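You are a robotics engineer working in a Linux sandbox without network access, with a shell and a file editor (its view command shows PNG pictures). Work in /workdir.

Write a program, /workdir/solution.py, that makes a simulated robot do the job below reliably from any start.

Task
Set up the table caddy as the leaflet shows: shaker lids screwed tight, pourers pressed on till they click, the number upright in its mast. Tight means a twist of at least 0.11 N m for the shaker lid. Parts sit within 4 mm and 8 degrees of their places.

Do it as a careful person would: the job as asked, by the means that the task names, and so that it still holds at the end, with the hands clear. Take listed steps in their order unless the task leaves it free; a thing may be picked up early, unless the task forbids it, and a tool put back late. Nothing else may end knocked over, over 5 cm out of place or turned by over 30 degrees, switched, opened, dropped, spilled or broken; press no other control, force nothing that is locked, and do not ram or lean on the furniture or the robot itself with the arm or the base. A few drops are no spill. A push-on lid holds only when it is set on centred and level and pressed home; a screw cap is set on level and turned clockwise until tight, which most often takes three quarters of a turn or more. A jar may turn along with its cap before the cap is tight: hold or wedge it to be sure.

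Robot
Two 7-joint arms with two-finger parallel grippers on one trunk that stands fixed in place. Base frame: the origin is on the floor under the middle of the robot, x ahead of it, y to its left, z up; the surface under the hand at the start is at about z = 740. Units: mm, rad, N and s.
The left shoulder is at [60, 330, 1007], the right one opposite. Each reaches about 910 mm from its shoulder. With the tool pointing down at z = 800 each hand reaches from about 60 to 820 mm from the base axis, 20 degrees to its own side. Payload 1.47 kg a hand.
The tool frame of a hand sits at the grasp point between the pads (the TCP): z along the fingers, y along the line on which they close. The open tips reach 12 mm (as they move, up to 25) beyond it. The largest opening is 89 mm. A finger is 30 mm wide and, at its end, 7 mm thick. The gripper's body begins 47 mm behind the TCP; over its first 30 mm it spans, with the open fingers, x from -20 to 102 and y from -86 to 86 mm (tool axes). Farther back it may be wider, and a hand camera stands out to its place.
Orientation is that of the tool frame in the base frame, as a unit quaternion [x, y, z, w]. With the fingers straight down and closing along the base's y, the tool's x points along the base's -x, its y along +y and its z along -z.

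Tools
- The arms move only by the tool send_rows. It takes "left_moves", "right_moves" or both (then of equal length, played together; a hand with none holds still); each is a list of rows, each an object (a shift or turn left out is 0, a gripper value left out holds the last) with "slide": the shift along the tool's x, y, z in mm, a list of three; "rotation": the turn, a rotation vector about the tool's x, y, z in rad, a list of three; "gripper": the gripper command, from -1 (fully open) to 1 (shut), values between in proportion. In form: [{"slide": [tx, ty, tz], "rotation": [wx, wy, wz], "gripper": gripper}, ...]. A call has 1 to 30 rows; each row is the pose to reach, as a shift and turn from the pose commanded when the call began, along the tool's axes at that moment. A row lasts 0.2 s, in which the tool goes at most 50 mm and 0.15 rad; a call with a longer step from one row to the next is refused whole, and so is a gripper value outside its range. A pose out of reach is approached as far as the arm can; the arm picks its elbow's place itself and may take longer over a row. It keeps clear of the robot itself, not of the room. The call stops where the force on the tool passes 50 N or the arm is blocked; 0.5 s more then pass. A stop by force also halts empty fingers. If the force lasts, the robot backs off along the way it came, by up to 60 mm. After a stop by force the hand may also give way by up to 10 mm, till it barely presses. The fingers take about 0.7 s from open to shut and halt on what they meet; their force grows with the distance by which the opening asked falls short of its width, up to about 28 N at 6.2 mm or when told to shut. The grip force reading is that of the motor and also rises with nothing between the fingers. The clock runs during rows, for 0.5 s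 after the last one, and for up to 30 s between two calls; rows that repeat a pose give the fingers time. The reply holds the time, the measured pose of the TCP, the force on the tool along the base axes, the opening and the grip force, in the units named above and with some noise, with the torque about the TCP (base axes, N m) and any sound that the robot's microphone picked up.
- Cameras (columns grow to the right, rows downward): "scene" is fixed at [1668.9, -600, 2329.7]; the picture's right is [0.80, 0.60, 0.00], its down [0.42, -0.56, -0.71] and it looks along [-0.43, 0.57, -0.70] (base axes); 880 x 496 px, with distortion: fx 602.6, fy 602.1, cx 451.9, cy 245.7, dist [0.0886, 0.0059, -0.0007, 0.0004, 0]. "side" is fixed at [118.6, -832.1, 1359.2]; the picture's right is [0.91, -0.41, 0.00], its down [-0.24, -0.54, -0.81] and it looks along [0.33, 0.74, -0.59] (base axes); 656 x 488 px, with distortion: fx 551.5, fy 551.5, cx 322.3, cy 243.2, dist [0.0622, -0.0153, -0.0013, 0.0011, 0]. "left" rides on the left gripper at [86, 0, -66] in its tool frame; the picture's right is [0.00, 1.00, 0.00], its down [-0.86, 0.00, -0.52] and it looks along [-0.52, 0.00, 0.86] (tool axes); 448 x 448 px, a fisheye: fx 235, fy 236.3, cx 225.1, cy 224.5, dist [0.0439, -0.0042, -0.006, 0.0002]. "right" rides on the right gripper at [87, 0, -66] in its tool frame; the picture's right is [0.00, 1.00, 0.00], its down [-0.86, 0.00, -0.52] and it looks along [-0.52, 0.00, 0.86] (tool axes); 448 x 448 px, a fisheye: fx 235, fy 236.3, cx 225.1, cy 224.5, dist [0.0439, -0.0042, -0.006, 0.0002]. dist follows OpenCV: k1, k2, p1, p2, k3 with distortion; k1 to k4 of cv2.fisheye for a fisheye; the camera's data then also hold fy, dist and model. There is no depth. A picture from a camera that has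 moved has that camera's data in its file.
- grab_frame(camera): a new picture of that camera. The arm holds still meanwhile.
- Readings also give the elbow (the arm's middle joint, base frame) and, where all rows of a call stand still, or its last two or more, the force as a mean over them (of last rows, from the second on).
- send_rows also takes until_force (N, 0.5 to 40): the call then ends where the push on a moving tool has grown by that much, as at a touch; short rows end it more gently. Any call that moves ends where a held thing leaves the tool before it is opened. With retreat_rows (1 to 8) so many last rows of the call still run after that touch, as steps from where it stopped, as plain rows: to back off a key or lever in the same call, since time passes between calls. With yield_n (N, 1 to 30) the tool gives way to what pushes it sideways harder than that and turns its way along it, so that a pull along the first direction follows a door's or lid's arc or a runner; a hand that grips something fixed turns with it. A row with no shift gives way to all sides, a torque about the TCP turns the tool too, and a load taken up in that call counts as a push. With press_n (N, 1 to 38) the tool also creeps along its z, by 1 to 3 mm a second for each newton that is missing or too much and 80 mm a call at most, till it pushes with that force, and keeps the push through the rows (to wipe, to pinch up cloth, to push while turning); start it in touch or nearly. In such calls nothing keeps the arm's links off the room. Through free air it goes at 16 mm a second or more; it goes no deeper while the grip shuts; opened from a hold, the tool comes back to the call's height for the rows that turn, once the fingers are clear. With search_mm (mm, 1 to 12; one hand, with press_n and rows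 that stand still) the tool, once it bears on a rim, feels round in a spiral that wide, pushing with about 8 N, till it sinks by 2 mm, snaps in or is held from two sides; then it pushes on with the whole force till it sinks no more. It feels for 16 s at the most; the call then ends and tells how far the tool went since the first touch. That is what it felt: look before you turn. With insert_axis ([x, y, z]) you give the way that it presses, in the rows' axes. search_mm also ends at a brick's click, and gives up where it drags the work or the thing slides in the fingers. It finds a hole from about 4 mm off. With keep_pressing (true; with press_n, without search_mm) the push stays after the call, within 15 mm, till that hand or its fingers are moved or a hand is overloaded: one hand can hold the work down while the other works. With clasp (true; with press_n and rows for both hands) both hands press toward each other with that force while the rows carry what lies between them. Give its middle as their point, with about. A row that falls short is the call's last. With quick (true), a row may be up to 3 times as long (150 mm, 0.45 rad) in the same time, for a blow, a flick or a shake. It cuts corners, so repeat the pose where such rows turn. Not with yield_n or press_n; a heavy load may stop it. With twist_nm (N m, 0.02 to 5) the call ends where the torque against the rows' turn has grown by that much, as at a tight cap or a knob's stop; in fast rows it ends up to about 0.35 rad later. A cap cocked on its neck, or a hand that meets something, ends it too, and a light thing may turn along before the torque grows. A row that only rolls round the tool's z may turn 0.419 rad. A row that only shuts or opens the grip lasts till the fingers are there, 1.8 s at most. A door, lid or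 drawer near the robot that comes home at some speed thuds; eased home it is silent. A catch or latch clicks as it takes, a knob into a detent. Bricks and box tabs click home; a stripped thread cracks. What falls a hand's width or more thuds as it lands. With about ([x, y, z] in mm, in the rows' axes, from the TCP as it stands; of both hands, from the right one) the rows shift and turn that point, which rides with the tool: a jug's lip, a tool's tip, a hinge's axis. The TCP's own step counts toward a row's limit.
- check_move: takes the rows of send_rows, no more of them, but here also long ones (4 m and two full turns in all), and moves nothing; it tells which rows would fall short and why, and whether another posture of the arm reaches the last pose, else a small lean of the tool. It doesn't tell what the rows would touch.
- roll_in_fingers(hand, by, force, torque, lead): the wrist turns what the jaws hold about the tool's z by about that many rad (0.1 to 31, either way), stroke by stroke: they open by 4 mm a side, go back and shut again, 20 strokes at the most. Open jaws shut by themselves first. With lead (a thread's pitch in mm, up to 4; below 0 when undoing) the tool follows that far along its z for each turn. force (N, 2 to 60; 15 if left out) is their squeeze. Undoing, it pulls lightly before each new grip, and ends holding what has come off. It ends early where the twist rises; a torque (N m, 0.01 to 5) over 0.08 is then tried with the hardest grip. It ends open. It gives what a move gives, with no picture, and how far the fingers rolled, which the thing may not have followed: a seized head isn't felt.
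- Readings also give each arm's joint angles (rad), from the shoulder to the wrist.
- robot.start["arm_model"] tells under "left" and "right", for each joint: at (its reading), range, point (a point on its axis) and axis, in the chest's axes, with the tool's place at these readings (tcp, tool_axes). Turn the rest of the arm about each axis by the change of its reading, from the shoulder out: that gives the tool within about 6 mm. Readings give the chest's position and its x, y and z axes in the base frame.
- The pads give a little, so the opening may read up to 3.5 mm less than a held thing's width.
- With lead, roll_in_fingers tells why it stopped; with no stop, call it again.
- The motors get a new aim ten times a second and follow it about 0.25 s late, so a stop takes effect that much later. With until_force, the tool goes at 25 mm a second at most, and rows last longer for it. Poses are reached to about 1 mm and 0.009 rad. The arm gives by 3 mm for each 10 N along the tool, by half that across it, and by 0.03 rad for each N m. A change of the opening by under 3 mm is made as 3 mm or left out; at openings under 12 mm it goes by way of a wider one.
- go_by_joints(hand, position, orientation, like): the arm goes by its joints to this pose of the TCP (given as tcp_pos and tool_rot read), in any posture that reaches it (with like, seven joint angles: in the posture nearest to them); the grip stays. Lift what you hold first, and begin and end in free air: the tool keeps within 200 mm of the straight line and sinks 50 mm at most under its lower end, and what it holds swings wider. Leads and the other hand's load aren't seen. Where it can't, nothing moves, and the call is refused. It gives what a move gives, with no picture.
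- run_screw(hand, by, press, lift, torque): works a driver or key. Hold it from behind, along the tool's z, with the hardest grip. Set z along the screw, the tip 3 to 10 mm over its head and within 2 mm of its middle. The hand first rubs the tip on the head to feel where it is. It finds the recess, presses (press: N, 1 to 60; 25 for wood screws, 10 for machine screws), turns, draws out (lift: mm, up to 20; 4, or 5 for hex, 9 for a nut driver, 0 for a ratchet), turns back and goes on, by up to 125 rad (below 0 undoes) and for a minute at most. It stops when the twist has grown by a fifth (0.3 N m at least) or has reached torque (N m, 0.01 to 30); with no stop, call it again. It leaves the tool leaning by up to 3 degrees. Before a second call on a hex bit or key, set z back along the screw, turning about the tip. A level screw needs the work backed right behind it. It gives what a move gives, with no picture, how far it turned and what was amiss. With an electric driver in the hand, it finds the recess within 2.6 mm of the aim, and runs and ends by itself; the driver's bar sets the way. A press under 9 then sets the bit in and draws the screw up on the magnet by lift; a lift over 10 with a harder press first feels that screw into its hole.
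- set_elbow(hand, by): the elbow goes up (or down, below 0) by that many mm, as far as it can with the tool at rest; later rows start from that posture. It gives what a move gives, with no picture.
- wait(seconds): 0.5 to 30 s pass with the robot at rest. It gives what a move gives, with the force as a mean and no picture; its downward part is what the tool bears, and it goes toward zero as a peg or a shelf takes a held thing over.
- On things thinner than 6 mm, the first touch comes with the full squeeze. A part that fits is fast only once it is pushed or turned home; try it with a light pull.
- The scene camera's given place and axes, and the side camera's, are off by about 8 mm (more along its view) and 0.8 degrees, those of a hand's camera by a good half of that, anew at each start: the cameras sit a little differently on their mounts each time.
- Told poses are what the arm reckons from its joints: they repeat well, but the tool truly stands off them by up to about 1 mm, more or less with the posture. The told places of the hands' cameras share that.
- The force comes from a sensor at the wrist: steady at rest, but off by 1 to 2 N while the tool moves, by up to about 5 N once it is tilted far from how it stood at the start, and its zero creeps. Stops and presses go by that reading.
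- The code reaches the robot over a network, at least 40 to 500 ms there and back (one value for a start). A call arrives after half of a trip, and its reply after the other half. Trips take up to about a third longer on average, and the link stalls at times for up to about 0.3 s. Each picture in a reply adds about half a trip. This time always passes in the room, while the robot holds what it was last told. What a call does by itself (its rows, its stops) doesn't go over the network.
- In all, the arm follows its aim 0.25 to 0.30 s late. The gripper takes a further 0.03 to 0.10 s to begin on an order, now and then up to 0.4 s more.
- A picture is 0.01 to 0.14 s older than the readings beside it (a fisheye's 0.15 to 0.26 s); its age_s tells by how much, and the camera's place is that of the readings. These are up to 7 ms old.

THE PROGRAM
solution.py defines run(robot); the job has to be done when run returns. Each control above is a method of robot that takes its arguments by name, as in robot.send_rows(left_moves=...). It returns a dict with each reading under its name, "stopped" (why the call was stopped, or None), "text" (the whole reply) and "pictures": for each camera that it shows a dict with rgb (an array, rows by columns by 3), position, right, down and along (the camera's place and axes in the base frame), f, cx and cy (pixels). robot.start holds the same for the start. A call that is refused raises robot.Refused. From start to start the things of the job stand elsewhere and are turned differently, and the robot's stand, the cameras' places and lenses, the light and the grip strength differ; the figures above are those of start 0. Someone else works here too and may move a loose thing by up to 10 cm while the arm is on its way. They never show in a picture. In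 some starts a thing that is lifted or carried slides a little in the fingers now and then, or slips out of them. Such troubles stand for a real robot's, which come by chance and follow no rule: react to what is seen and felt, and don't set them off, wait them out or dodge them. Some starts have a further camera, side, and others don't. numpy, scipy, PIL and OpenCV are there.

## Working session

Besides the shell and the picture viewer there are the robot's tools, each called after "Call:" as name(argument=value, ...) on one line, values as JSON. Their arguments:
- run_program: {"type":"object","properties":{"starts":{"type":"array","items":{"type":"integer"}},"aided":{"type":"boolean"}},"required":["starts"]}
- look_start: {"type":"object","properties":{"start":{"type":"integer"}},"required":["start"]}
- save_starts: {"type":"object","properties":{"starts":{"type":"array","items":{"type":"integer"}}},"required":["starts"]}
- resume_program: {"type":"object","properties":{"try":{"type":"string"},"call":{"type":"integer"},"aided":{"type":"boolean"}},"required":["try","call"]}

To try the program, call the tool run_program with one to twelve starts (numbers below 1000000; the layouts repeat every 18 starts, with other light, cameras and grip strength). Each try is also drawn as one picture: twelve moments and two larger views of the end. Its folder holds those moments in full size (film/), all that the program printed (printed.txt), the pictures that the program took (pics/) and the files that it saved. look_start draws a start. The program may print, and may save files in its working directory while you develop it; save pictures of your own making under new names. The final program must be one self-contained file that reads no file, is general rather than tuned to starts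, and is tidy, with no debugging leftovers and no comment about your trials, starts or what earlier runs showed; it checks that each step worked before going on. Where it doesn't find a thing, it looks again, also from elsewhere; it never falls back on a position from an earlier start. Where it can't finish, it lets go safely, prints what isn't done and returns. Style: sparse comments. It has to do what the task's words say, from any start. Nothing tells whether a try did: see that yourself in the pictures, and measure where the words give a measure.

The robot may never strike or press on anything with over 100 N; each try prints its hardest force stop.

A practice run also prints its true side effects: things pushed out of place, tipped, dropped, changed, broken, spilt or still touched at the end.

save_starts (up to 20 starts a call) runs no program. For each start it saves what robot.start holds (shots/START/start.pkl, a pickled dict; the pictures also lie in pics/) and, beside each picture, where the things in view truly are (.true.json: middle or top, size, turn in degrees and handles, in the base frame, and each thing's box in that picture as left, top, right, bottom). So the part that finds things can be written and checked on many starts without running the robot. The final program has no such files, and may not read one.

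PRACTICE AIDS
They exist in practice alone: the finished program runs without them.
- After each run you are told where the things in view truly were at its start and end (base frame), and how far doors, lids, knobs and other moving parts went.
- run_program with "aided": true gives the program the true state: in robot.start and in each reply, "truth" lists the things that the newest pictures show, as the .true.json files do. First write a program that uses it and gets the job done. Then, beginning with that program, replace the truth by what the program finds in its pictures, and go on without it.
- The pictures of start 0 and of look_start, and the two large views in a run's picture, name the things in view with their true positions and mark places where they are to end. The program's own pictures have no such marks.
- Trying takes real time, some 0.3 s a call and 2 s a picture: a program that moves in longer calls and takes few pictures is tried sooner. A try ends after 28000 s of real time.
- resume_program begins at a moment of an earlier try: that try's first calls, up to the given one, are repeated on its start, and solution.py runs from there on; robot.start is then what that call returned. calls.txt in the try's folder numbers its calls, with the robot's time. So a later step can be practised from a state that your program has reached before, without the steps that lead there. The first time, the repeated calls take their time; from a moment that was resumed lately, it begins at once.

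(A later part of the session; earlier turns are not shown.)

```bash
cd /workdir; ls runs/003_start0 runs/003_start0/*/; cat runs/003_start0/calls.txt; cut -c1-900 runs/003_start0/printed.txt | sed "s/'truth.*//" | head -70
```

```text
runs/003_start0:
calls.txt
film
film.png
pics
printed.txt
solution.py

runs/003_start0/film/:
00_0s.png
01_5s.png
02_12s.png
03_12s.png
04_19s.png
05_25s.png
06_32s.png
07_37s.png
08_42s.png
09_42s.png
10_47s.png
11_48s.png

runs/003_start0/pics/:
000_left.json
000_left.png
000_right.json
000_right.png
000_scene.json
000_scene.png
000_side.json
000_side.png
003_left.json
003_left.png
006_left.json
006_left.png
010_left.json
010_left.png
014_left.json
014_left.png
017_left.json
017_left.png
023_left.json
023_left.png
027_left.json
027_left.png
033_right.json
033_right.png
036_right.json
036_right.png
042_right.json
042_right.png
045_right.json
045_right.png
051_right.json
051_right.png
1 0.3 s check_move
2 1.8 s send_rows
3 2.1 s grab_frame
4 2.7 s check_move
5 4.5 s send_rows
6 5.0 s grab_frame
7 5.5 s check_move
8 8.3 s send_rows
9 8.6 s grab_frame
10 9.2 s check_move
11 11.9 s send_rows
12 12.3 s grab_frame
13 12.9 s check_move
14 15.2 s send_rows
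15 15.5 s grab_frame
16 16.1 s check_move
17 19.3 s send_rows
18 19.7 s check_move
19 21.6 s send_rows
20 22.0 s grab_frame
21 22.5 s check_move
22 24.8 s send_rows
23 25.1 s grab_frame
24 25.7 s check_move
25 28.6 s send_rows
26 29.1 s check_move
27 32.0 s send_rows
28 32.4 s grab_frame
29 33.0 s check_move
30 34.4 s send_rows
31 34.8 s grab_frame
32 35.3 s check_move
33 36.8 s send_rows
34 37.1 s check_move
35 38.6 s send_rows
36 39.2 s grab_frame
37 39.7 s check_move
38 41.5 s send_rows
39 41.9 s grab_frame
40 42.4 s check_move
41 43.6 s send_rows
42 44.0 s check_move
43 47.1 s send_rows
44 47.4 s grab_frame
CHECK {'stopped': None, 'text': 'every row is in reach', 'every row is in reach': '', 
[500, 30, 1010] {'stopped': None, 'clock': 1.8, 'left_tcp_pos': [500.0, 30.0, 1009.1], 'left_tool_rot': [0.0, 0.992, -0.001, 0.128], 'left_ft_force': [-0.2, 0.0, -0.2], 'left_wrist_torque': [0.01, -0.03, 0.0], 'left_grip_width': 88.8, 'left_grip_force': 0.1, 'left_joint angles': [0.632, 0.033, 0.023, 1.944, -0.188, 0.965, -2.395], 'left_elbow': [109.0, 292.1, 1298.0], 'right_tcp_pos': [377.0, -349.7, 1091.1], 'right_tool_rot': [0.001, 1.0, 0.001, -0.001], 'right_ft_force': [-0.1, 0.1, 0.1], 'right_wrist_torque': [-0.02, 0.0, 0.0], 'right_grip_width': 88.8, 'right_grip_force': 0.0, 'right_joint angles': [-0.99, -0.719, 0.611, 2.159, 0.387, 1.604, 2.651], 'right_elbow': [-3.1, -179.1, 1256.2], "left joints allow a turn about the tool's z of": [0.524, -5.411], 'chest position': [-0.0, -0.1, 1007.0], 'chest axes': [[1.0, 0.0, 0.0], [0.0, 1.0, 0.0], [0.0, 0.0, 1.0]], 
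dict_keys(['stopped', 'text', 'taken', 
CHECK {'stopped': None, 'text': 'every row is in reach', 'every row is in reach': '', 
[650, 130, 1030] {'stopped': None, 'clock': 4.5, 'left_tcp_pos': [650.2, 129.8, 1032.3], 'left_tool_rot': [0.002, 0.996, 0.001, 0.089], 'left_ft_force': [0.1, -0.3, 0.2], 'left_wrist_torque': [0.03, 0.02, 0.01], 'left_grip_width': 88.8, 'left_grip_force': 0.0, 'left_joint angles': [0.405, 0.375, -0.072, 1.412, -0.037, 1.187, -2.794], 'left_elbow': [205.0, 272.3, 1260.1], 'right_tcp_pos': [376.9, -349.8, 1091.1], 'right_tool_rot': [0.001, 1.0, 0.0, 0.0], 'right_ft_force': [0.2, -0.3, 0.0], 'right_wrist_torque': [0.03, 0.03, 0.0], 'right_grip_width': 88.8, 'right_grip_force': 0.0, 'right_joint angles': [-0.988, -0.721, 0.609, 2.161, 0.387, 1.604, 2.651], 'right_elbow': [-3.1, -179.1, 1256.2], "left joints allow a turn about the tool's z of": [0.349, -6.283], 'chest position': [-0.0, -0.2, 1007.0], 'chest axes': [[1.0, 0.0, 0.0], [0.0, 1.0, 0.0001], [0.0, -0.0001, 1.0]], 
dict_keys(['stopped', 'text', 'taken', 
CHECK {'stopped': None, 'text': 'left hand would fall short: row 5 (row 5: the arm is stretched; short by 9.0 mm and 0.0 rad; no clear posture reaches the last pose from here; it does with the tool turned by [0.0, -0.262, 0.0] rad about the base axes)', 'left hand would fall short': 'row 5 (row 5: the arm is stretched; short by 9.0 mm and 0.0 rad; no clear posture reaches the last pose from here; it does with the tool turned by [0.0, -0.262, 0.0] rad about the base axes)', 
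[650, -70, 1030] {'stopped': None, 'clock': 8.3, 'left_tcp_pos': [650.4, -60.5, 1029.8], 'left_tool_rot': [-0.003, 0.996, 0.001, 0.09], 'left_ft_force': [-0.1, -0.1, -0.1], 'left_wrist_torque': [0.01, -0.02, 0.0], 'left_grip_width': 88.8, 'left_grip_force': 0.1, 'left_joint angles': [0.623, 0.986, -0.005, 0.407, -0.103, 1.604, -2.525], 'left_elbow': [282.0, 171.0, 1125.0], 'left hand out of reach, approached as far as the arm can': 'row 5 (row 5: the arm is stretched; short by 9.0 mm and 0.0 rad)', 'right_tcp_pos': [377.0, -349.8, 1091.1], 'right_tool_rot': [0.001, 1.0, 0.001, -0.001], 'right_ft_force': [0.2, 0.2, -0.2], 'right_wrist_torque': [-0.05, 0.03, -0.01], 'right_grip_width': 88.8, 'right_grip_force': 0.1, 'right_joint angles': [-0.99, -0.719, 0.611, 2.159, 0.387, 1.604, 2.651], 'right_elbow': [-3.1, -179.1, 1256.2], "left joints allow a turn about the tool's z of": [0.524, -5.58
dict_keys(['stopped', 'text', 'taken', 
CHECK {'stopped': None, 'text': 'every row is in reach', 'every row is in reach': '', 
[560, 130, 900] {'stopped': None, 'clock': 11.9, 'left_tcp_pos': [559.8, 130.2, 900.4], 'left_tool_rot': [0.001, 0.985, -0.001, 0.173], 'left_ft_force': [-0.1, 0.0, -0.2], 'left_wrist_torque': [0.0, -0.04, 0.01], 'left_grip_width': 88.8, 'left_grip_force': 0.0, 'left_joint angles': [0.489, 0.124, -0.082, 2.208, -0.26, 0.503, -2.525], 'left_elbow': [140.0, 291.9, 1291.0], 'right_tcp_pos': [377.0, -349.6, 1091.2], 'right_tool_rot': [0.001, 1.0, 0.001, -0.001], 'right_ft_force': [0.1, 0.2, 0.0], 'right_wrist_torque': [-0.03, 0.03, 0.0], 'right_grip_width': 88.8, 'right_grip_force': 0.0, 'right_joint angles': [-0.988, -0.719, 0.611, 2.159, 0.387, 1.604, 2.651], 'right_elbow': [-3.1, -179.1, 1256.2], "left joints allow a turn about the tool's z of": [0.524, -6.283], 'chest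 position': [-0.0, 0.0, 1007.0], 'chest axes': [[1.0, 0.0001, 0.0], [-0.0001, 1.0, 0.0], [0.0, 0.0, 1.0]], 
dict_keys(['stopped', 'text', 'taken', 
CHECK {'stopped': None, 'text': 'every row is in reach', 'every row is in reach': '', 
[560, -70, 900] {'stopped': None, 'clock': 15.2, 'left_tcp_pos': [559.9, -70.3, 899.2], 'left_tool_rot': [0.001, 0.985, 0.0, 0.173], 'left_ft_force': [-0.1, -0.1, -0.1], 'left_wrist_torque': [0.02, -0.01, 0.01], 'left_grip_width': 88.8, 'left_grip_force': 0.2, 'left_joint angles': [0.754, 0.464, -0.024, 1.707, -0.328, 0.737, -2.192], 'left_elbow': [191.2, 208.9, 1246.1], 'right_tcp_pos': [376.9, -349.9, 1091.1], 'right_tool_rot': [0.001, 1.0, 0.0, -0.001], 'right_ft_force': [0.0, 0.0, -0.2], 'right_wrist_torque': [0.0, 0.01, 0.01], 'right_grip_width': 88.8, 'right_grip_force': 0.0, 'right_joint angles': [-0.988, -0.719, 0.609, 2.159, 0.387, 1.604, 2.651], 'right_elbow': [-3.1, -179.1, 1256.2], "left joints allow a turn about the tool's z of": [1.047, -5.934], 'chest position': [-0.0, -0.1, 1007.0], 'chest axes': [[1.0, -0.0001, 0.0], [0.0001, 1.0, 0.0], [0.0, 0.0, 1.0]], 
dict_keys(['stopped', 'text', 'taken', 
CHECK {'stopped': None, 'text': 'every row is in reach', 'every row is in reach': '', 
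[450, 200, 1000] {'stopped': None, 'clock': 19.3, 'left_tcp_pos': [449.9, 199.4, 1000.0], 'left_tool_rot': [0.001, 1.0, 0.001, 0.002], 'left_ft_force': [-0.1, 0.0, 0.0], 'left_wrist_torque': [0.0, -0.02, 0.0], 'left_grip_width': 88.8, 'left_grip_force': 0.0, 'left_joint angles': [0.447, -0.218, -0.112, 2.176, -0.028, 1.18, -2.796], 'left_elbow': [51.2, 341.0, 1304.0], 'right_tcp_pos': [376.9, -349.9, 1091.1], 'right_tool_rot': [0.001, 1.0, 0.0, -0.001], 'right_ft_force': [0.0, 0.1, 0.0], 'right_wrist_torque': [-0.02, 0.0, 0.01], 'right_grip_width': 88.8, 'right_grip_force': 0.1, 'right_joint angles': [-0.988, -0.719, 0.609, 2.159, 0.387, 1.604, 2.651], 'right_elbow': [-3.1, -179.1, 1256.2], "left joints allow a turn about the tool's z of": [0.349, -5.934], 'chest position': [-0.0, -0.1, 1007.0], 'chest axes': [[1.0, 0.0, 0.0], [0.0, 1.0, 0.0], [0.0, 0.0, 1.0]], 
CHECK {'stopped': None, 'text': 'every row is in reach', 'every row is in reach': '', 
[350, 129, 860] {'stopped': None, 'clock': 21.6, 'left_tcp_pos': [349.5, 127.9, 859.7], 'left_tool_rot': [0.0, 1.0, -0.002, -0.001], 'left_ft_force': [-0.4, 0.0, -0.3], 'left_wrist_torque': [0.0, -0.03, 0.0], 'left_grip_width': 88.8, 'left_grip_force': 0.0, 'left_joint angles': [0.559, -0.222, 0.049, 2.613, 0.021, 0.75, -2.55], 'left_elbow': [47.1, 334.9, 1304.0], 'right_tcp_pos': [376.9, -349.8, 1091.2], 'right_tool_rot': [0.001, 1.0, 0.0, -0.001], 'right_ft_force': [0.3, 0.0, 0.2], 'right_wrist_torque': [0.0, 0.06, 0.0], 'right_grip_width': 88.8, 'right_grip_force': 0.1, 'right_joint angles': [-0.988, -0.719, 0.609, 2.159, 0.387, 1.604, 2.651], 'right_elbow': [-3.1, -179.1, 1256.2], "left joints allow a turn about the tool's z of": [0.524, -6.283], 'chest position': [-0.0, -0.1, 1007.0], 'chest axes': [[1.0, 0.0, 0.0], [0.0,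 1.0, 0.0], [0.0, 0.0, 1.0]], 
dict_keys(['stopped', 'text', 'taken', 
CHECK {'stopped': None, 'text': 'every row is in reach', 'every row is in reach': '', 
[370, 25, 880] {'stopped': None, 'clock': 24.8, 'left_tcp_pos': [370.8, 26.1, 881.1], 'left_tool_rot': [-0.001, 1.0, -0.001, -0.002], 'left_ft_force': [0.1, 0.1, 0.1], 'left_wrist_torque': [-0.01, 0.02, 0.0], 'left_grip_width': 88.8, 'left_grip_force': 0.1, 'left_joint angles': [0.627, 0.002, 0.147, 2.304, 0.003, 0.836, -2.368], 'left_elbow': [98.0, 293.1, 1300.0], 'right_tcp_pos': [377.0, -349.8, 1091.1], 'right_tool_rot': [0.001, 1.0, 0.001, -0.001], 'right_ft_force': [0.1, -0.2, 0.1], 'right_wrist_torque': [0.02, 0.02, 0.02], 'right_grip_width': 88.8, 'right_grip_force': 0.0, 'right_joint angles': [-0.988, -0.719, 0.609, 2.159, 0.387, 1.604, 2.651], 'right_elbow': [-3.1, -179.1, 1256.2], "left joints allow a turn about the tool's z of": [0.698, -5.411], 'chest position': [-0.0, -0.1, 1007.0], 'chest axes': [[1.0, 0.0, 0.0], [0.0, 1.0, 0.0], [0.0, 0.0, 1.0]], 
dict_keys(['stopped', 'text', 'taken', 
CHECK {'stopped': None, 'text': 'every row is in reach', 'every row is in reach': '', 
[450, 200, 1000] {'stopped': None, 'clock': 28.6, 'left_tcp_pos': [449.4, 198.6, 1000.0], 'left_tool_rot': [0.0, 1.0, 0.004, 0.001], 'left_ft_force': [0.3, -0.1, 0.1], 'left_wrist_torque': [0.02, 0.03, 0.0], 'left_grip_width': 88.8, 'left_grip_force': 0.0, 'left_joint angles': [0.429, -0.218, -0.091, 2.175, -0.028, 1.183, -2.791], 'left_elbow': [51.1, 339.1, 1303.9], 'right_tcp_pos': [377.0, -349.8, 1091.2], 'right_tool_rot': [0.001, 1.0, 0.001, -0.001], 'right_ft_force': [0.1, 0.1, 0.4], 'right_wrist_torque': [-0.02, 0.03, 0.01], 'right_grip_width': 88.8, 'right_grip_force': 0.0, 'right_joint angles': [-0.988, -0.719, 0.609, 2.159,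 0.387, 1.604, 2.651], 'right_elbow': [-3.1, -179.1, 1256.2], "left joints allow a turn about the tool's z of": [0.349, -5.934], 'chest position': [-0.0, -0.1, 1007.0], 'chest axes': [[1.0, 0.0, 0.0], [0.0, 1.0, 0.0], [0.0, 0.0, 1.0]], 
CHECK {'stopped': None, 'text': 'every row is in reach', 'every row is in reach': '', 
[310, -265, 800] {'stopped': None, 'clock': 32.0, 'left_tcp_pos': [449.3, 198.5, 1000.1], 'left_tool_rot': [0.0, 1.0, 0.004, 0.001], 'left_ft_force': [-0.1, 0.1, 0.1], 'left_wrist_torque': [-0.01, -0.02, -0.01], 'left_grip_width': 88.8, 'left_grip_force': 0.0, 'left_joint angles': [0.429, -0.218, -0.091, 2.175, -0.028, 1.183, -2.791], 'left_elbow': [51.1, 339.1, 1303.9], 'right_tcp_pos': [309.9, -265.3, 799.8], 'right_tool_rot': [0.001, 1.0, -0.001, -0.002], 'right_ft_force': [0.1, 0.2, 0.5], 'right_wrist_torque': [-0.03, 0.03, 0.01], 'right_grip_width': 88.8, 'right_grip_force': 0.0, 'right_joint angles': [-0.642, -0.67, 1.091, 2.918, 0.88, 0.796, 2.78], 'right_elbow': [-41.9, -194.9, 1252.0], "right joints allow a turn about the tool's z of": [0.175, -6.283], 'chest position': [-0.0, -0.1, 1007.0], 'chest axes': [[1.0, 0.0, 0.0], [0.0, 1.0, 0.0], [0.0, 0.0, 1.0]], 
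dict_keys(['stopped', 'text', 'taken', 
CHECK {'stopped': None, 'text': 'every row is in reach', 'every row is in reach': '', 
[410, -291, 800] {'stopped': None, 'clock': 34.4, 'left_tcp_pos': [449.4, 198.4, 1000.3], 'left_tool_rot': [0.0, 1.0, 0.004, 0.002], 'left_ft_force': [-0.3, 0.0, 0.1], 'left_wrist_torque': [0.0, -0.04, 0.0], 'left_grip_width': 88.8, 'left_grip_force': 0.1, 'left_joint angles': [0.429, -0.218, -0.091, 2.175, -0.03, 1.183, -2.791], 'left_elbow': [50.8, 340.1, 1303.8], 'right_tcp_pos': [410.5, -290.5, 801.1], 'right_tool_rot': [0.0, 1.0, 0.002, 0.002], 'right_ft_force': [0.2, 0.1, 0.4], 'right_wrist_torque': [-0.04, 0.04, 0.0], 'right_grip_width': 88.8, 'right_grip_force': 0.0, 'right_joint angles': [-1.276, -0.358, 1.459, 2.634, 0.625, 0.644, 2.794], 'right_elbow': [82.0, -222.0, 1282.9], "right joints allow a turn about the tool's z of": [0.524, -6.283], 'chest position': [-0.0, -0.2, 1007.0], 'chest axes': [[1.0, 0.0, 0.0], [0.0, 1.0, 0.0], [0.0, 0.0, 1.0]], 
dict_keys(['stopped', 'text', 'taken', 
CHECK {'stopped': None, 'text': 'every row is in reach', 'every row is in reach': '', 
[410, -291, 920] {'stopped': None, 'clock': 36.8, 'left_tcp_pos': [449.2, 198.4, 999.9], 'left_tool_rot': [0.0, 1.0, 0.004, 0.001], 'left_ft_force': [-0.2, -0.1, 0.2], 'left_wrist_torque': [0.01, -0.02, 0.0], 'left_grip_width': 88.8, 'left_grip_force': 0.0, 'left_joint angles': [0.429, -0.218, -0.091, 2.175, -0.028, 1.183, -2.791], 'left_elbow': [51.1, 339.0, 1304.0], 'right_tcp_pos': [409.2, -290.5, 920.0], 'right_tool_rot': [0.0, 1.0, -0.002, 0.0], 'right_ft_force': [-0.1, 0.1, 0.1], 'right_wrist_torque': [-0.02, -0.01, 0.01], 'right_grip_width': 88.8, 'right_grip_force': 0.0, 'right_joint angles': [-0.962, -0.635, 0.981, 2.494, 0.579, 1.112, 2.775], 'right_elbow':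 [10.0, -181.9, 1259.8], "right joints allow a turn about the tool's z of": [0.698, -6.283], 'chest position': [-0.1, -0.1, 1007.0], 'chest axes': [[1.0, 0.0, 0.0], [0.0, 1.0, 0.0], [0.0, 0.0, 1.0]], 
CHECK {'stopped': None, 'text': 'every row is in reach', 'every row is in reach': '', 
[503, -245, 920] {'stopped': None, 'clock': 38.6, 'left_tcp_pos': [449.3, 198.3, 1000.0], 'left_tool_rot': [0.0, 1.0, 0.004, 0.002], 'left_ft_force': [0.0, 0.2, 0.3], 'left_wrist_torque': [-0.03, 0.0, 0.0], 'left_grip_width': 88.8, 'left_grip_force': 0.1, 'left_joint angles': [0.429, -0.218, -0.091, 2.176, -0.03, 1.182, -2.791], 'left_elbow': [51.1, 340.1, 1303.9], 'right_tcp_pos': [503.6, -245.5, 919.5], 'right_tool_rot': [0.001, 1.0, 0.001, -0.002], 'right_ft_force': [-0.2, 0.0, 0.1], 'right_wrist_torque': [-0.02, -0.03, 0.01], 'right_grip_width': 88.8, 'right_grip_force': 0.1, 'right_joint angles': [-1.463, -0.545, 1.497, 2.152, 0.613, 1.121, 2.868], 'right_elbow': [96.2, -177.1, 1259.9], "right joints allow a turn about the tool's z of": [0.524, -6.283], 'chest position': [-0.0, -0.1, 1007.0], 'chest axes': [[1.0, 0.0, 0.0], [0.0, 1.0, 0.0], [0.0, 0.0, 1.0]], 
dict_keys(['stopped', 'text', 'taken', 
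CHECK {'stopped': None, 'text': 'every row is in reach', 'every row is in reach': '', 
[494, -345, 850] {'stopped': 'stopped in row 4 (right hand): the force on the tool passed its limit at 73 N (the readings are from after the stop); the commanded pose is now the measured one', 'clock': 41.5, 'left_tcp_pos': [448.9, 197.8, 999.7], 'left_tool_rot': [0.001, 1.0, 0.004, 0.001], 'left_ft_force': [-0.2, -0.5, -0.2], 'left_wrist_torque': [0.04, -0.03, 0.0], 'left_grip_width': 88.8, 'left_grip_force': 0.2, 'left_joint angles': [0.429, -0.216, -0.091, 2.175, -0.028, 1.183, -2.793], 'left_elbow': [51.1, 339.1, 1304.1], 'right_tcp_pos': [512.3, -316.3, 892.4], 'right_tool_rot': [-0.006, 0.999, 0.038, 0.019], 'right_ft_force': [0.3, -1.1, 3.7], 'right_wrist_torque': [0.2, 0.04, 0.0], 'right_grip_width': 89.7, 'right_grip_force': 1.3, 'right_joint angles': [-1.658, -0.449, 1.569, 2.227, 0.646, 0.988, 2.663], 'right_elbow': [122.9, -208.0, 1270.9], "right joints allow a turn about the
dict_keys(['stopped', 'text', 'taken', 
CHECK {'stopped': None, 'text': 'every row is in reach', 'every row is in reach': '', 
[494, -345, 950] {'stopped': None, 'clock': 43.6, 'left_tcp_pos': [448.9, 198.5, 999.9], 'left_tool_rot': [0.0, 1.0, 0.004, 0.001], 'left_ft_force': [-0.2, 0.3, -0.1], 'left_wrist_torque': [-0.03, -0.03, 0.0], 'left_grip_width': 88.8, 'left_grip_force': 0.0, 'left_joint angles': [0.429, -0.218, -0.091, 2.175, -0.028, 1.183, -2.791], 'left_elbow': [51.1, 339.1, 1304.1], 'right_tcp_pos': [493.2, -342.1, 949.5], 'right_tool_rot': [0.0, 1.0, -0.011, 0.002], 'right_ft_force': [-0.2, 0.3, 0.5], 'right_wrist_torque': [-0.05, -0.01, 0.01], 'right_grip_width': 88.8, 'right_grip_force': 0.1, 'right_joint angles': [-1.487, -0.525, 1.307, 2.18, 0.532, 1.161, 2.697], 'right_elbow': [99.0, -190.9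, 1267.1], "right joints allow a turn about the tool's z of": [0.698, -6.109], 'chest position': [-0.0, -0.1, 1007.0], 'chest axes': [[1.0, 0.0, 0.0], [0.0, 1.0, 0.0], [0.0, 0.0, 1.0]], 'stops so far': '1, the
CHECK {'stopped': None, 'text': 'every row is in reach', 'every row is in reach': '', 
[400, -108, 900] {'stopped': None, 'clock': 47.1, 'left_tcp_pos': [448.9, 198.5, 999.9], 'left_tool_rot': [0.0, 1.0, 0.004, 0.001], 'left_ft_force': [-0.3, 0.1, 0.1], 'left_wrist_torque': [0.0, -0.04, 0.0], 'left_grip_width': 88.8, 'left_grip_force': 0.0, 'left_joint angles': [0.429, -0.218, -0.091, 2.176, -0.028, 1.183, -2.791], 'left_elbow': [51.1, 339.1, 1304.1], 'right_tcp_pos': [400.3, -108.0, 900.9], 'right_tool_rot': [0.001, 1.0, 0.0, -0.003], 'right_ft_force': [0.0, -0.1, 0.1], 'right_wrist_torque': [0.0, 0.01, -0.01], 'right_grip_width': 88.8, 'right_grip_force': 0.1, 'right_joint angles': [-0.969, -0.857, 1.342, 2.304, 0.887, 1.26, 3.04], 'right_elbow': [-19.0, -124.9, 1207.8], "right joints allow a turn about the tool's z of": [0.175, -6.283], 'chest position': [-0.0, -0.1, 1007.0], 'chest axes': [[1.0, 0.0, 0.0], [0.0, 1.0, 0.0], [0.0, 0.0, 1.0]], 'stops so far': '1, the hard
dict_keys(['stopped', 'text', 'taken', 
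clock: 47.1
left_tcp_pos: [448.9, 198.5, 999.9]
left_tool_rot: [0.0, 1.0, 0.004, 0.001]
left_ft_force: [-0.3, 0.1, 0.1]
left_wrist_torque: [0.0, -0.04, 0.0]
left_grip_width: 88.8
left_grip_force: 0.0
left_joint angles: [0.429, -0.218, -0.091, 2.176, -0.028, 1.183, -2.791]
left_elbow: [51.1, 339.1, 1304.1]
right_tcp_pos: [400.3, -108.0, 900.9]
right_tool_rot: [0.001, 1.0, 0.0, -0.003]
right_ft_force: [0.0, -0.1, 0.1]
right_wrist_torque: [0.0, 0.01, -0.01]
right_grip_width: 88.8
right_grip_force: 0.1
right_joint angles: [-0.969, -0.857, 1.342, 2.304, 0.887, 1.26, 3.04]
right_elbow: [-19.0, -124.9, 1207.8]
right joints allow a turn about the tool's z of: [0.175, -6.283]
chest position: [-0.0, -0.1, 1007.0]
chest axes: [[1.0, 0.0, 0.0], [0.0, 1.0, 0.0], [0.0, 0.0, 1.0]]
stops so far: 1, the hardest at 73 N
```

View /workdir/runs/003_start0/film.png

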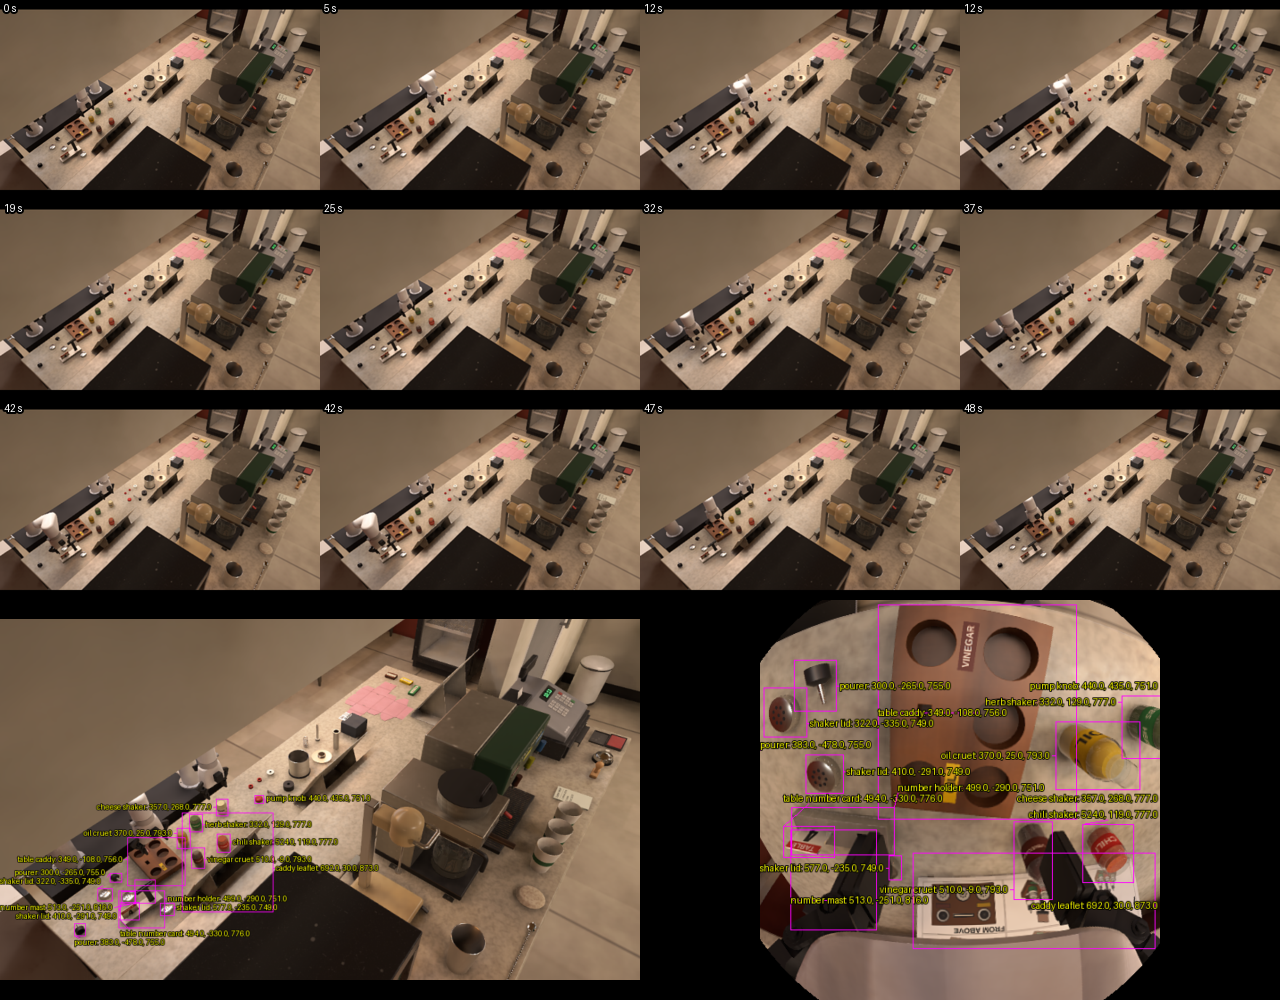

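```bash
cd /workdir; cat > mont.py <<'E'
import sys,cv2,numpy as np
# mont.py out scale cols files...
out,sc,cols=sys.argv[1],float(sys.argv[2]),int(sys.argv[3])
ims=[]
for f in sys.argv[4:]:
    im=cv2.imread(f)
    if im.shape[0]==448 and im.shape[1]==448: im=np.ascontiguousarray(im[::-1,::-1])
    im=cv2.resize(im,None,fx=sc,fy=sc,interpolation=cv2.INTER_CUBIC if sc>1 else cv2.INTER_AREA)
    cv2.putText(im,f.split('/')[-1],(4,14),0,.5,(0,255,255),1)
    ims.append(im)
H=max(i.shape[0] for i in ims);W=max(i.shape[1] for i in ims)
ims=[cv2.copyMakeBorder(i,0,H-i.shape[0],0,W-i.shape[1],cv2.BORDER_CONSTANT) for i in ims]
while len(ims)%cols: ims.append(np.zeros_like(ims[0]))
cv2.imwrite(out,np.vstack([np.hstack(ims[i:i+cols]) for i in range(0,len(ims),cols)]))
E
P=runs/003_start0/pics; python3 mont.py v/a.png 2 2 $P/006_left.png $P/010_left.png $P/014_left.png $P/017_left.png;  python3 mont.py v/b.png 1.5 3 $P/023_left.png $P/027_left.png $P/033_right.png $P/036_right.png $P/042_right.png $P/045_right.png
```

```text
(no output)
```

View /workdir/v/a.png

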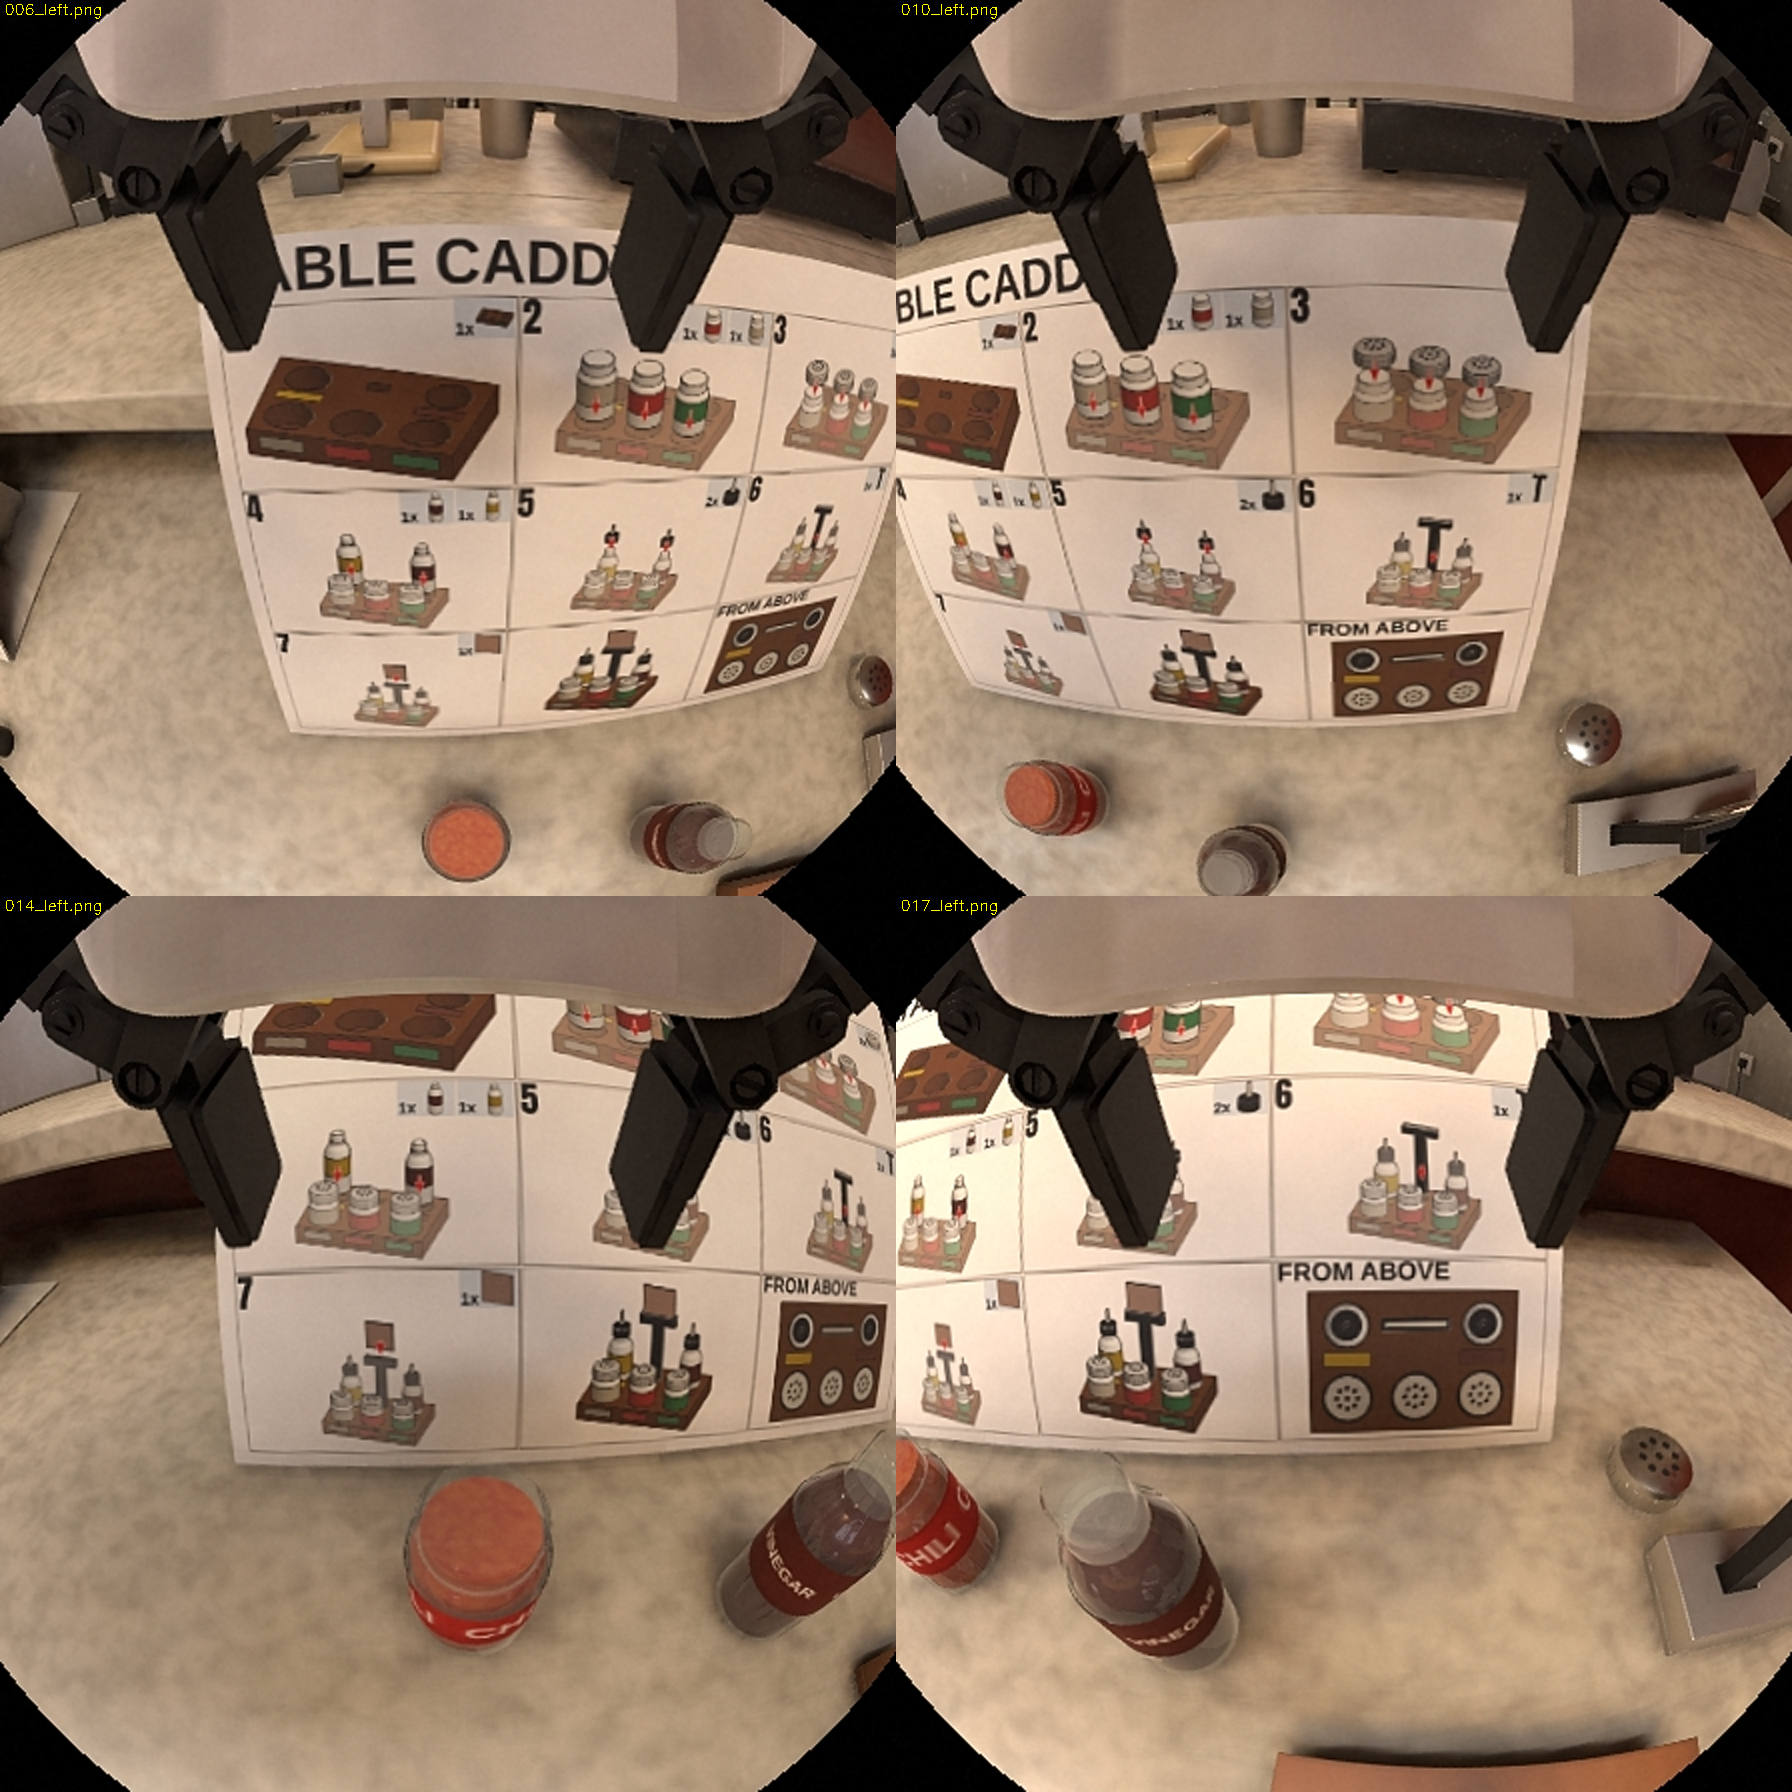

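View /workdir/v/b.png

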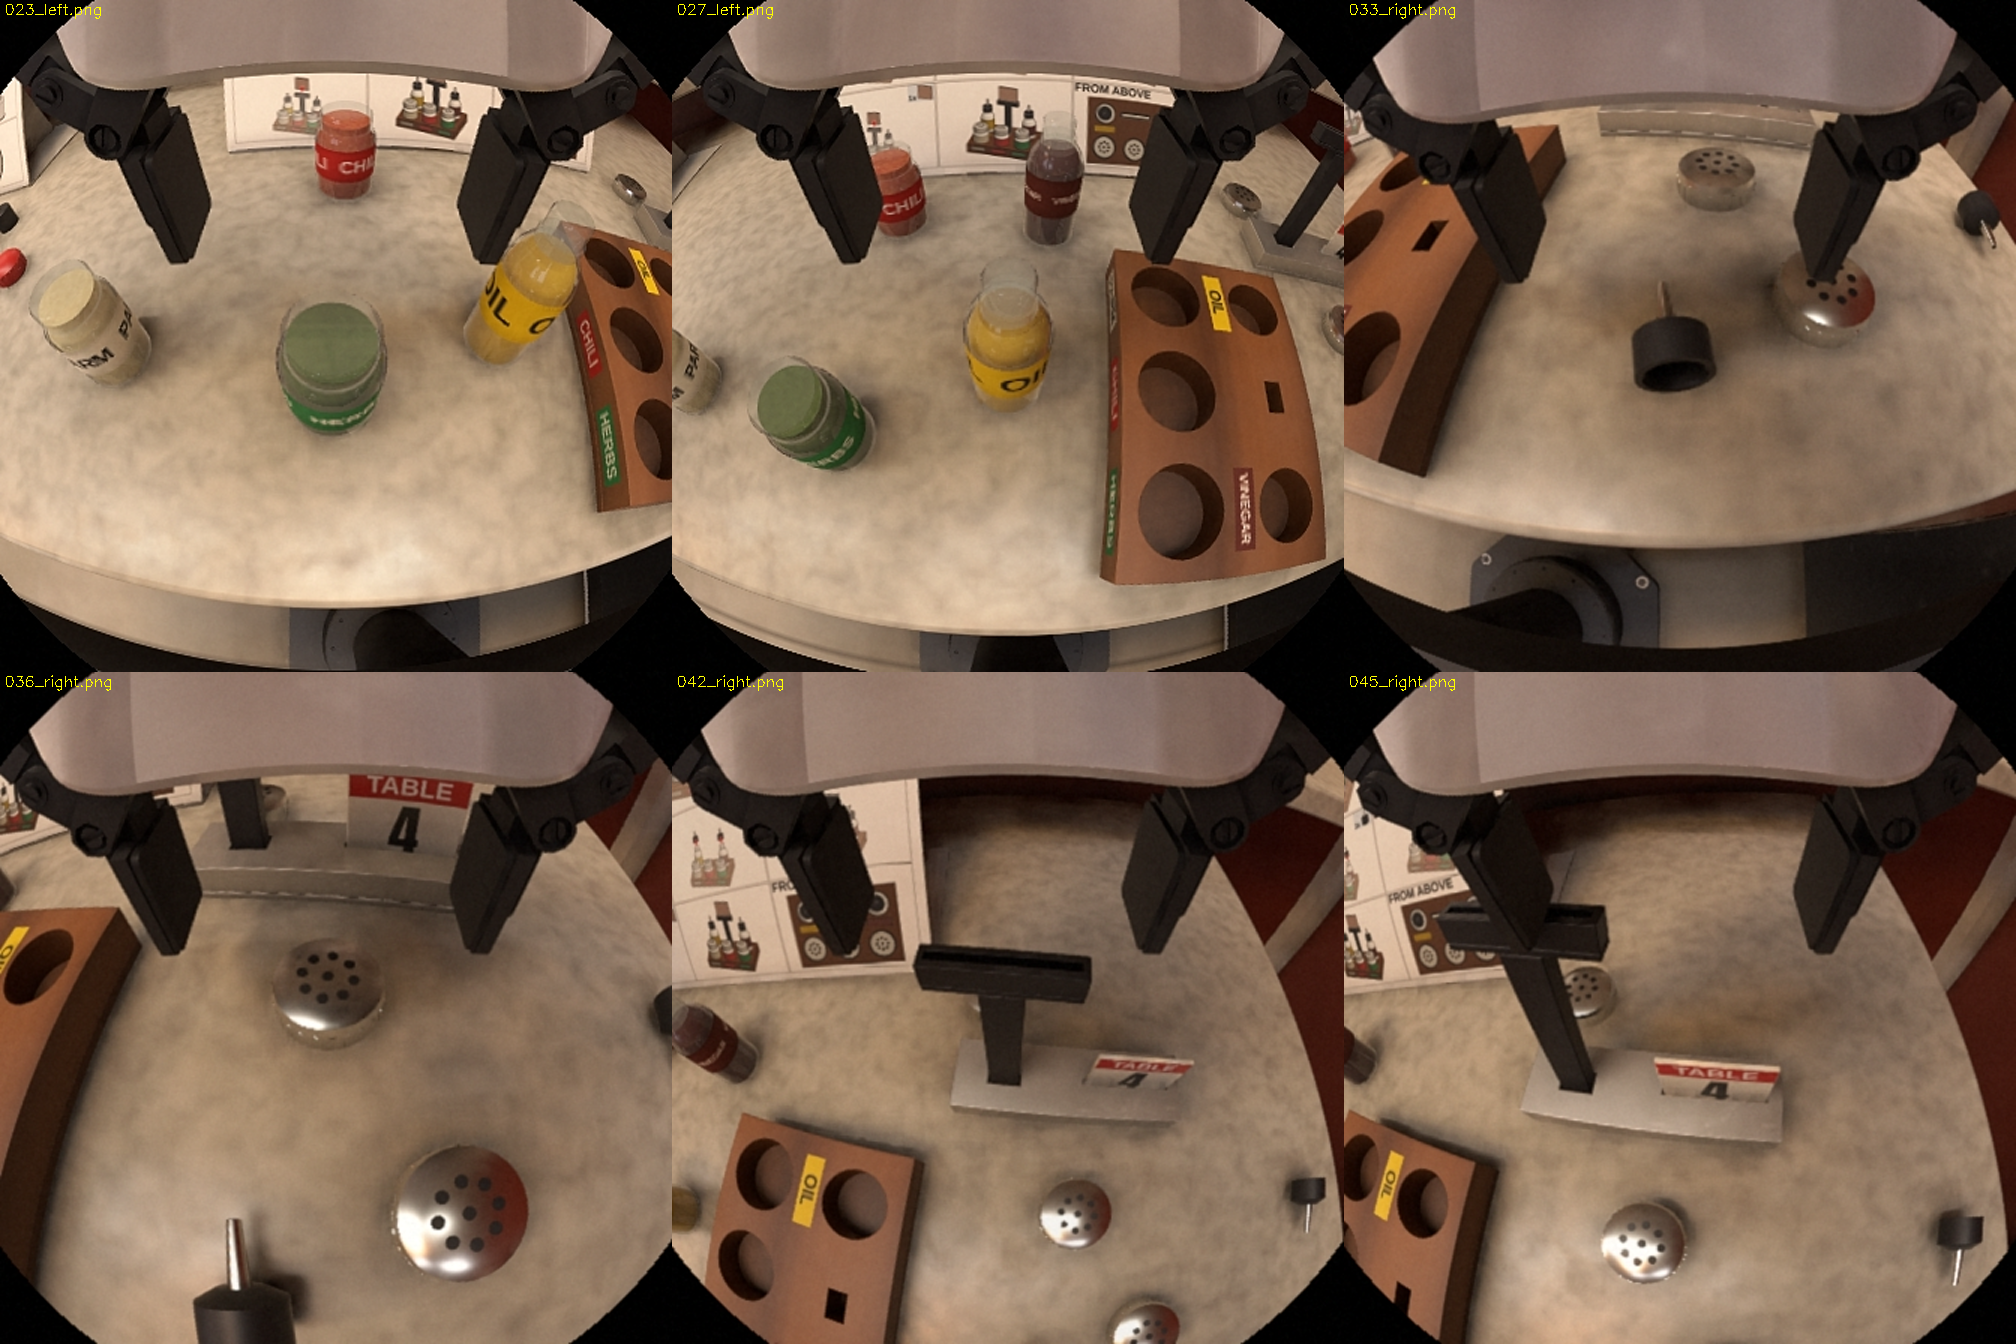

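```bash
cd /workdir; mkdir -p dev; cat > dev/xlib.py <<'E'
import numpy as np, pickle
from scipy.spatial.transform import Rotation as Rot
np.set_printoptions(precision=2,suppress=True,linewidth=200)
DOWN=np.diag([-1.,1,-1])
def Rz(a): return Rot.from_euler('z',a,degrees=True).as_matrix()
def Ry(a): return Rot.from_euler('y',a,degrees=True).as_matrix()
def Rx(a): return Rot.from_euler('x',a,degrees=True).as_matrix()
def gcmd(w): return float(np.clip(1-2*w/88.8,-1,1))
class X:
    def __init__(s,robot):
        s.robot=robot; s.r=robot.start; s.log=[]; s.truth=robot.start.get('truth'); s.cmd={h:s.pose(h) for h in('left','right')}
    def pose(s,h): return np.array(s.r[h+'_tcp_pos'],float), Rot.from_quat(s.r[h+'_tool_rot']).as_matrix()
    def show(s,h,tag=''):
        r=s.r
        extra={k:v for k,v in r.items() if not(k.startswith(('left_','right_','chest')) or k in('text','pictures','truth','clock','stopped') or 'joints allow' in k)}
        print(f"{tag:10s} t={r['clock']} {h[0]} p={r[h+'_tcp_pos']} q={r[h+'_tool_rot']} F={r[h+'_ft_force']} T={r[h+'_wrist_torque']} w={r[h+'_grip_width']} gf={r[h+'_grip_force']} j7={r[h+'_joint angles'][6]}",r['stopped'] or '',extra or '')
    def rows(s,h,rows,tag='',**kw):
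        s.r=s.robot.send_rows(**{h+'_moves':rows},**kw); s.show(h,tag)
        p0,R0=s.cmd[h]
        if s.r['stopped'] or any(k in kw for k in('press_n','yield_n')) or 'about' in kw: s.cmd[h]=s.pose(h)
        else: s.cmd[h]=(p0+R0@np.array(rows[-1].get('slide',[0,0,0])),R0@Rot.from_rotvec(rows[-1].get('rotation',[0,0,0])).as_matrix())
        if np.linalg.norm(s.cmd[h][0]-s.pose(h)[0])>8: s.cmd[h]=s.pose(h)
        return s.r
    def go(s,h,p,R=None,g=None,step=40,hold=1,tag='go',**kw):
        p0,R0=s.cmd[h]
        if R is None: R=R0
        d=R0.T@(np.array(p,float)-p0); w=Rot.from_matrix(R0.T@R).as_rotvec()
        n=int(max(1,np.ceil(np.linalg.norm(d)/step),np.ceil(np.linalg.norm(w)/.13)))
        rows=[dict(slide=list(d*(i+1)/n),rotation=list(w*(i+1)/n)) for i in range(n)]
        rows+=[dict(rows[-1]) for _ in range(hold)]
        if g is not None:
            for r in rows: r['gripper']=gcmd(g)
        return s.rows(h,rows,tag,**kw)
    def grip(s,h,w): return s.rows(h,[dict(gripper=gcmd(w))],'grip')
    def call(s,h,name,**kw):
        s.r=getattr(s.robot,name)(**kw); s.show(h,name); s.cmd[h]=s.pose(h); return s.r
    def snap(s,c,tag='',names=()):
        r=s.robot.grab_frame(camera=c); s.truth=r.get('truth',s.truth)
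        s.log.append(dict(cam=c,tag=tag,pic=r['pictures'][c],state={k:v for k,v in s.r.items() if k not in('pictures','truth','text')},truth=r.get('truth')))
        for t in s.truth or []:
            if any(n in t['name'] for n in names): print('     truth',t)
        return r['pictures'][c]
    def thing(s,name,near=None):
        c=[t for t in s.truth if t['name']==name]
        if near is not None: c.sort(key=lambda t:np.linalg.norm(np.array(t['centre'][:2])-np.array(near[:2])))
        return c[0]
    def save(s): pickle.dump(s.log,open('log.pkl','wb'))
E
cat > dev/e1.py <<'E'
def run(robot):
    x=X(robot)
    x.go('left',[400,250,1000],DOWN)
    h='right'
    for yaw,p,tilt in [(0,[400,-108,900],0),(0,[380,-108,830],0),(0,[320,-108,830],0),(0,[400,-108,950],15),(45,[380,-80,950],0),(90,[349,-60,950],0),(90,[349,-60,900],0),(90,[349,-108,950],0),(135,[320,-80,950],0),(180,[300,-108,950],0),(180,[300,-108,950],20)]:
        x.go(h,p,Rz(yaw)@Ry(-tilt)@DOWN); x.snap(h,'caddy')
    x.go(h,[400,-291,950],Rz(180)@DOWN); x.snap(h,'lid')
    x.go(h,[420,-290,950],Rz(180)@DOWN)
    x.go(h,[450,-330,940],Rz(180)@Ry(-20)@DOWN); x.snap(h,'cardback')
    x.go(h,[500,-290,940],Rz(90)@DOWN); x.snap(h,'holder')
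    x.go(h,[503,-200,940],Rz(90)@DOWN); x.snap(h,'holder')
    x.go(h,[580,-245,940],Rz(0)@DOWN); x.snap(h,'holder')
    x.go(h,[520,-245,920],Rz(0)@DOWN); x.snap(h,'holder')
    x.go(h,[560,-400,930],Rz(0)@DOWN); x.snap(h,'holder')
    x.go(h,[383,-478,930],Rz(0)@DOWN)
    x.go(h,[383,-478,800],Rz(0)@DOWN); x.snap(h,'pourer')
    x.go(h,[383,-478,790],Rz(78)@DOWN); x.snap(h,'pourer')
    x.go(h,[383,-428,790],Rz(78)@DOWN); x.snap(h,'pourer')
    x.go(h,[450,-500,800],Rz(0)@DOWN)
    for w in (88.8,70,50,30,15,0):
        x.grip(h,w); x.snap(h,'finger')
    x.grip(h,88.8)
    x.go(h,[400,-400,1000],DOWN)
    h='left'
    x.go(h,[332,129,900],DOWN); x.snap(h,'jar')
    x.go(h,[332,129,840],DOWN); x.snap(h,'jar')
    x.go(h,[332,129,900],DOWN)
    x.go(h,[415,129,880],DOWN); x.snap(h,'jar')
    x.go(h,[456,25,880],DOWN); x.snap(h,'jar')
    x.go(h,[370,25,880],DOWN); x.snap(h,'jar')
    x.go(h,[400,200,900],Rz(-90)@DOWN); x.snap(h,'jar')
    x.go(h,[450,200,900],Rz(-135)@DOWN); x.snap(h,'jar')
    x.go(h,[400,129,900],Rz(-180)@DOWN); x.snap(h,'jar')
    x.go(h,[400,129,900],Rz(-90)@DOWN)
    x.go(h,[420,129,900],DOWN)
    x.go(h,[420,129,850],Ry(-45)@DOWN); x.snap(h,'jarside')
    x.go(h,[470,125,830],Ry(-65)@DOWN); x.snap(h,'jarside')
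    x.go(h,[440,10,880],Ry(-65)@DOWN); x.snap(h,'jarside')
    x.go(h,[440,100,1000],DOWN)
    x.go(h,[440,-30,1050],Rz(-90)@Ry(-60)@DOWN)
    x.go('right',[440,-250,980],DOWN); x.snap(h,'gripper')
    x.go('right',[440,-250,980],Rz(90)@DOWN); x.snap(h,'gripper'); x.snap('side','gripper')
    x.grip('right',50); x.snap(h,'gripper')
    x.grip('right',0); x.snap(h,'gripper')
    x.save()
E
cat dev/xlib.py dev/e1.py > solution.py
```

```text
(no output)
```

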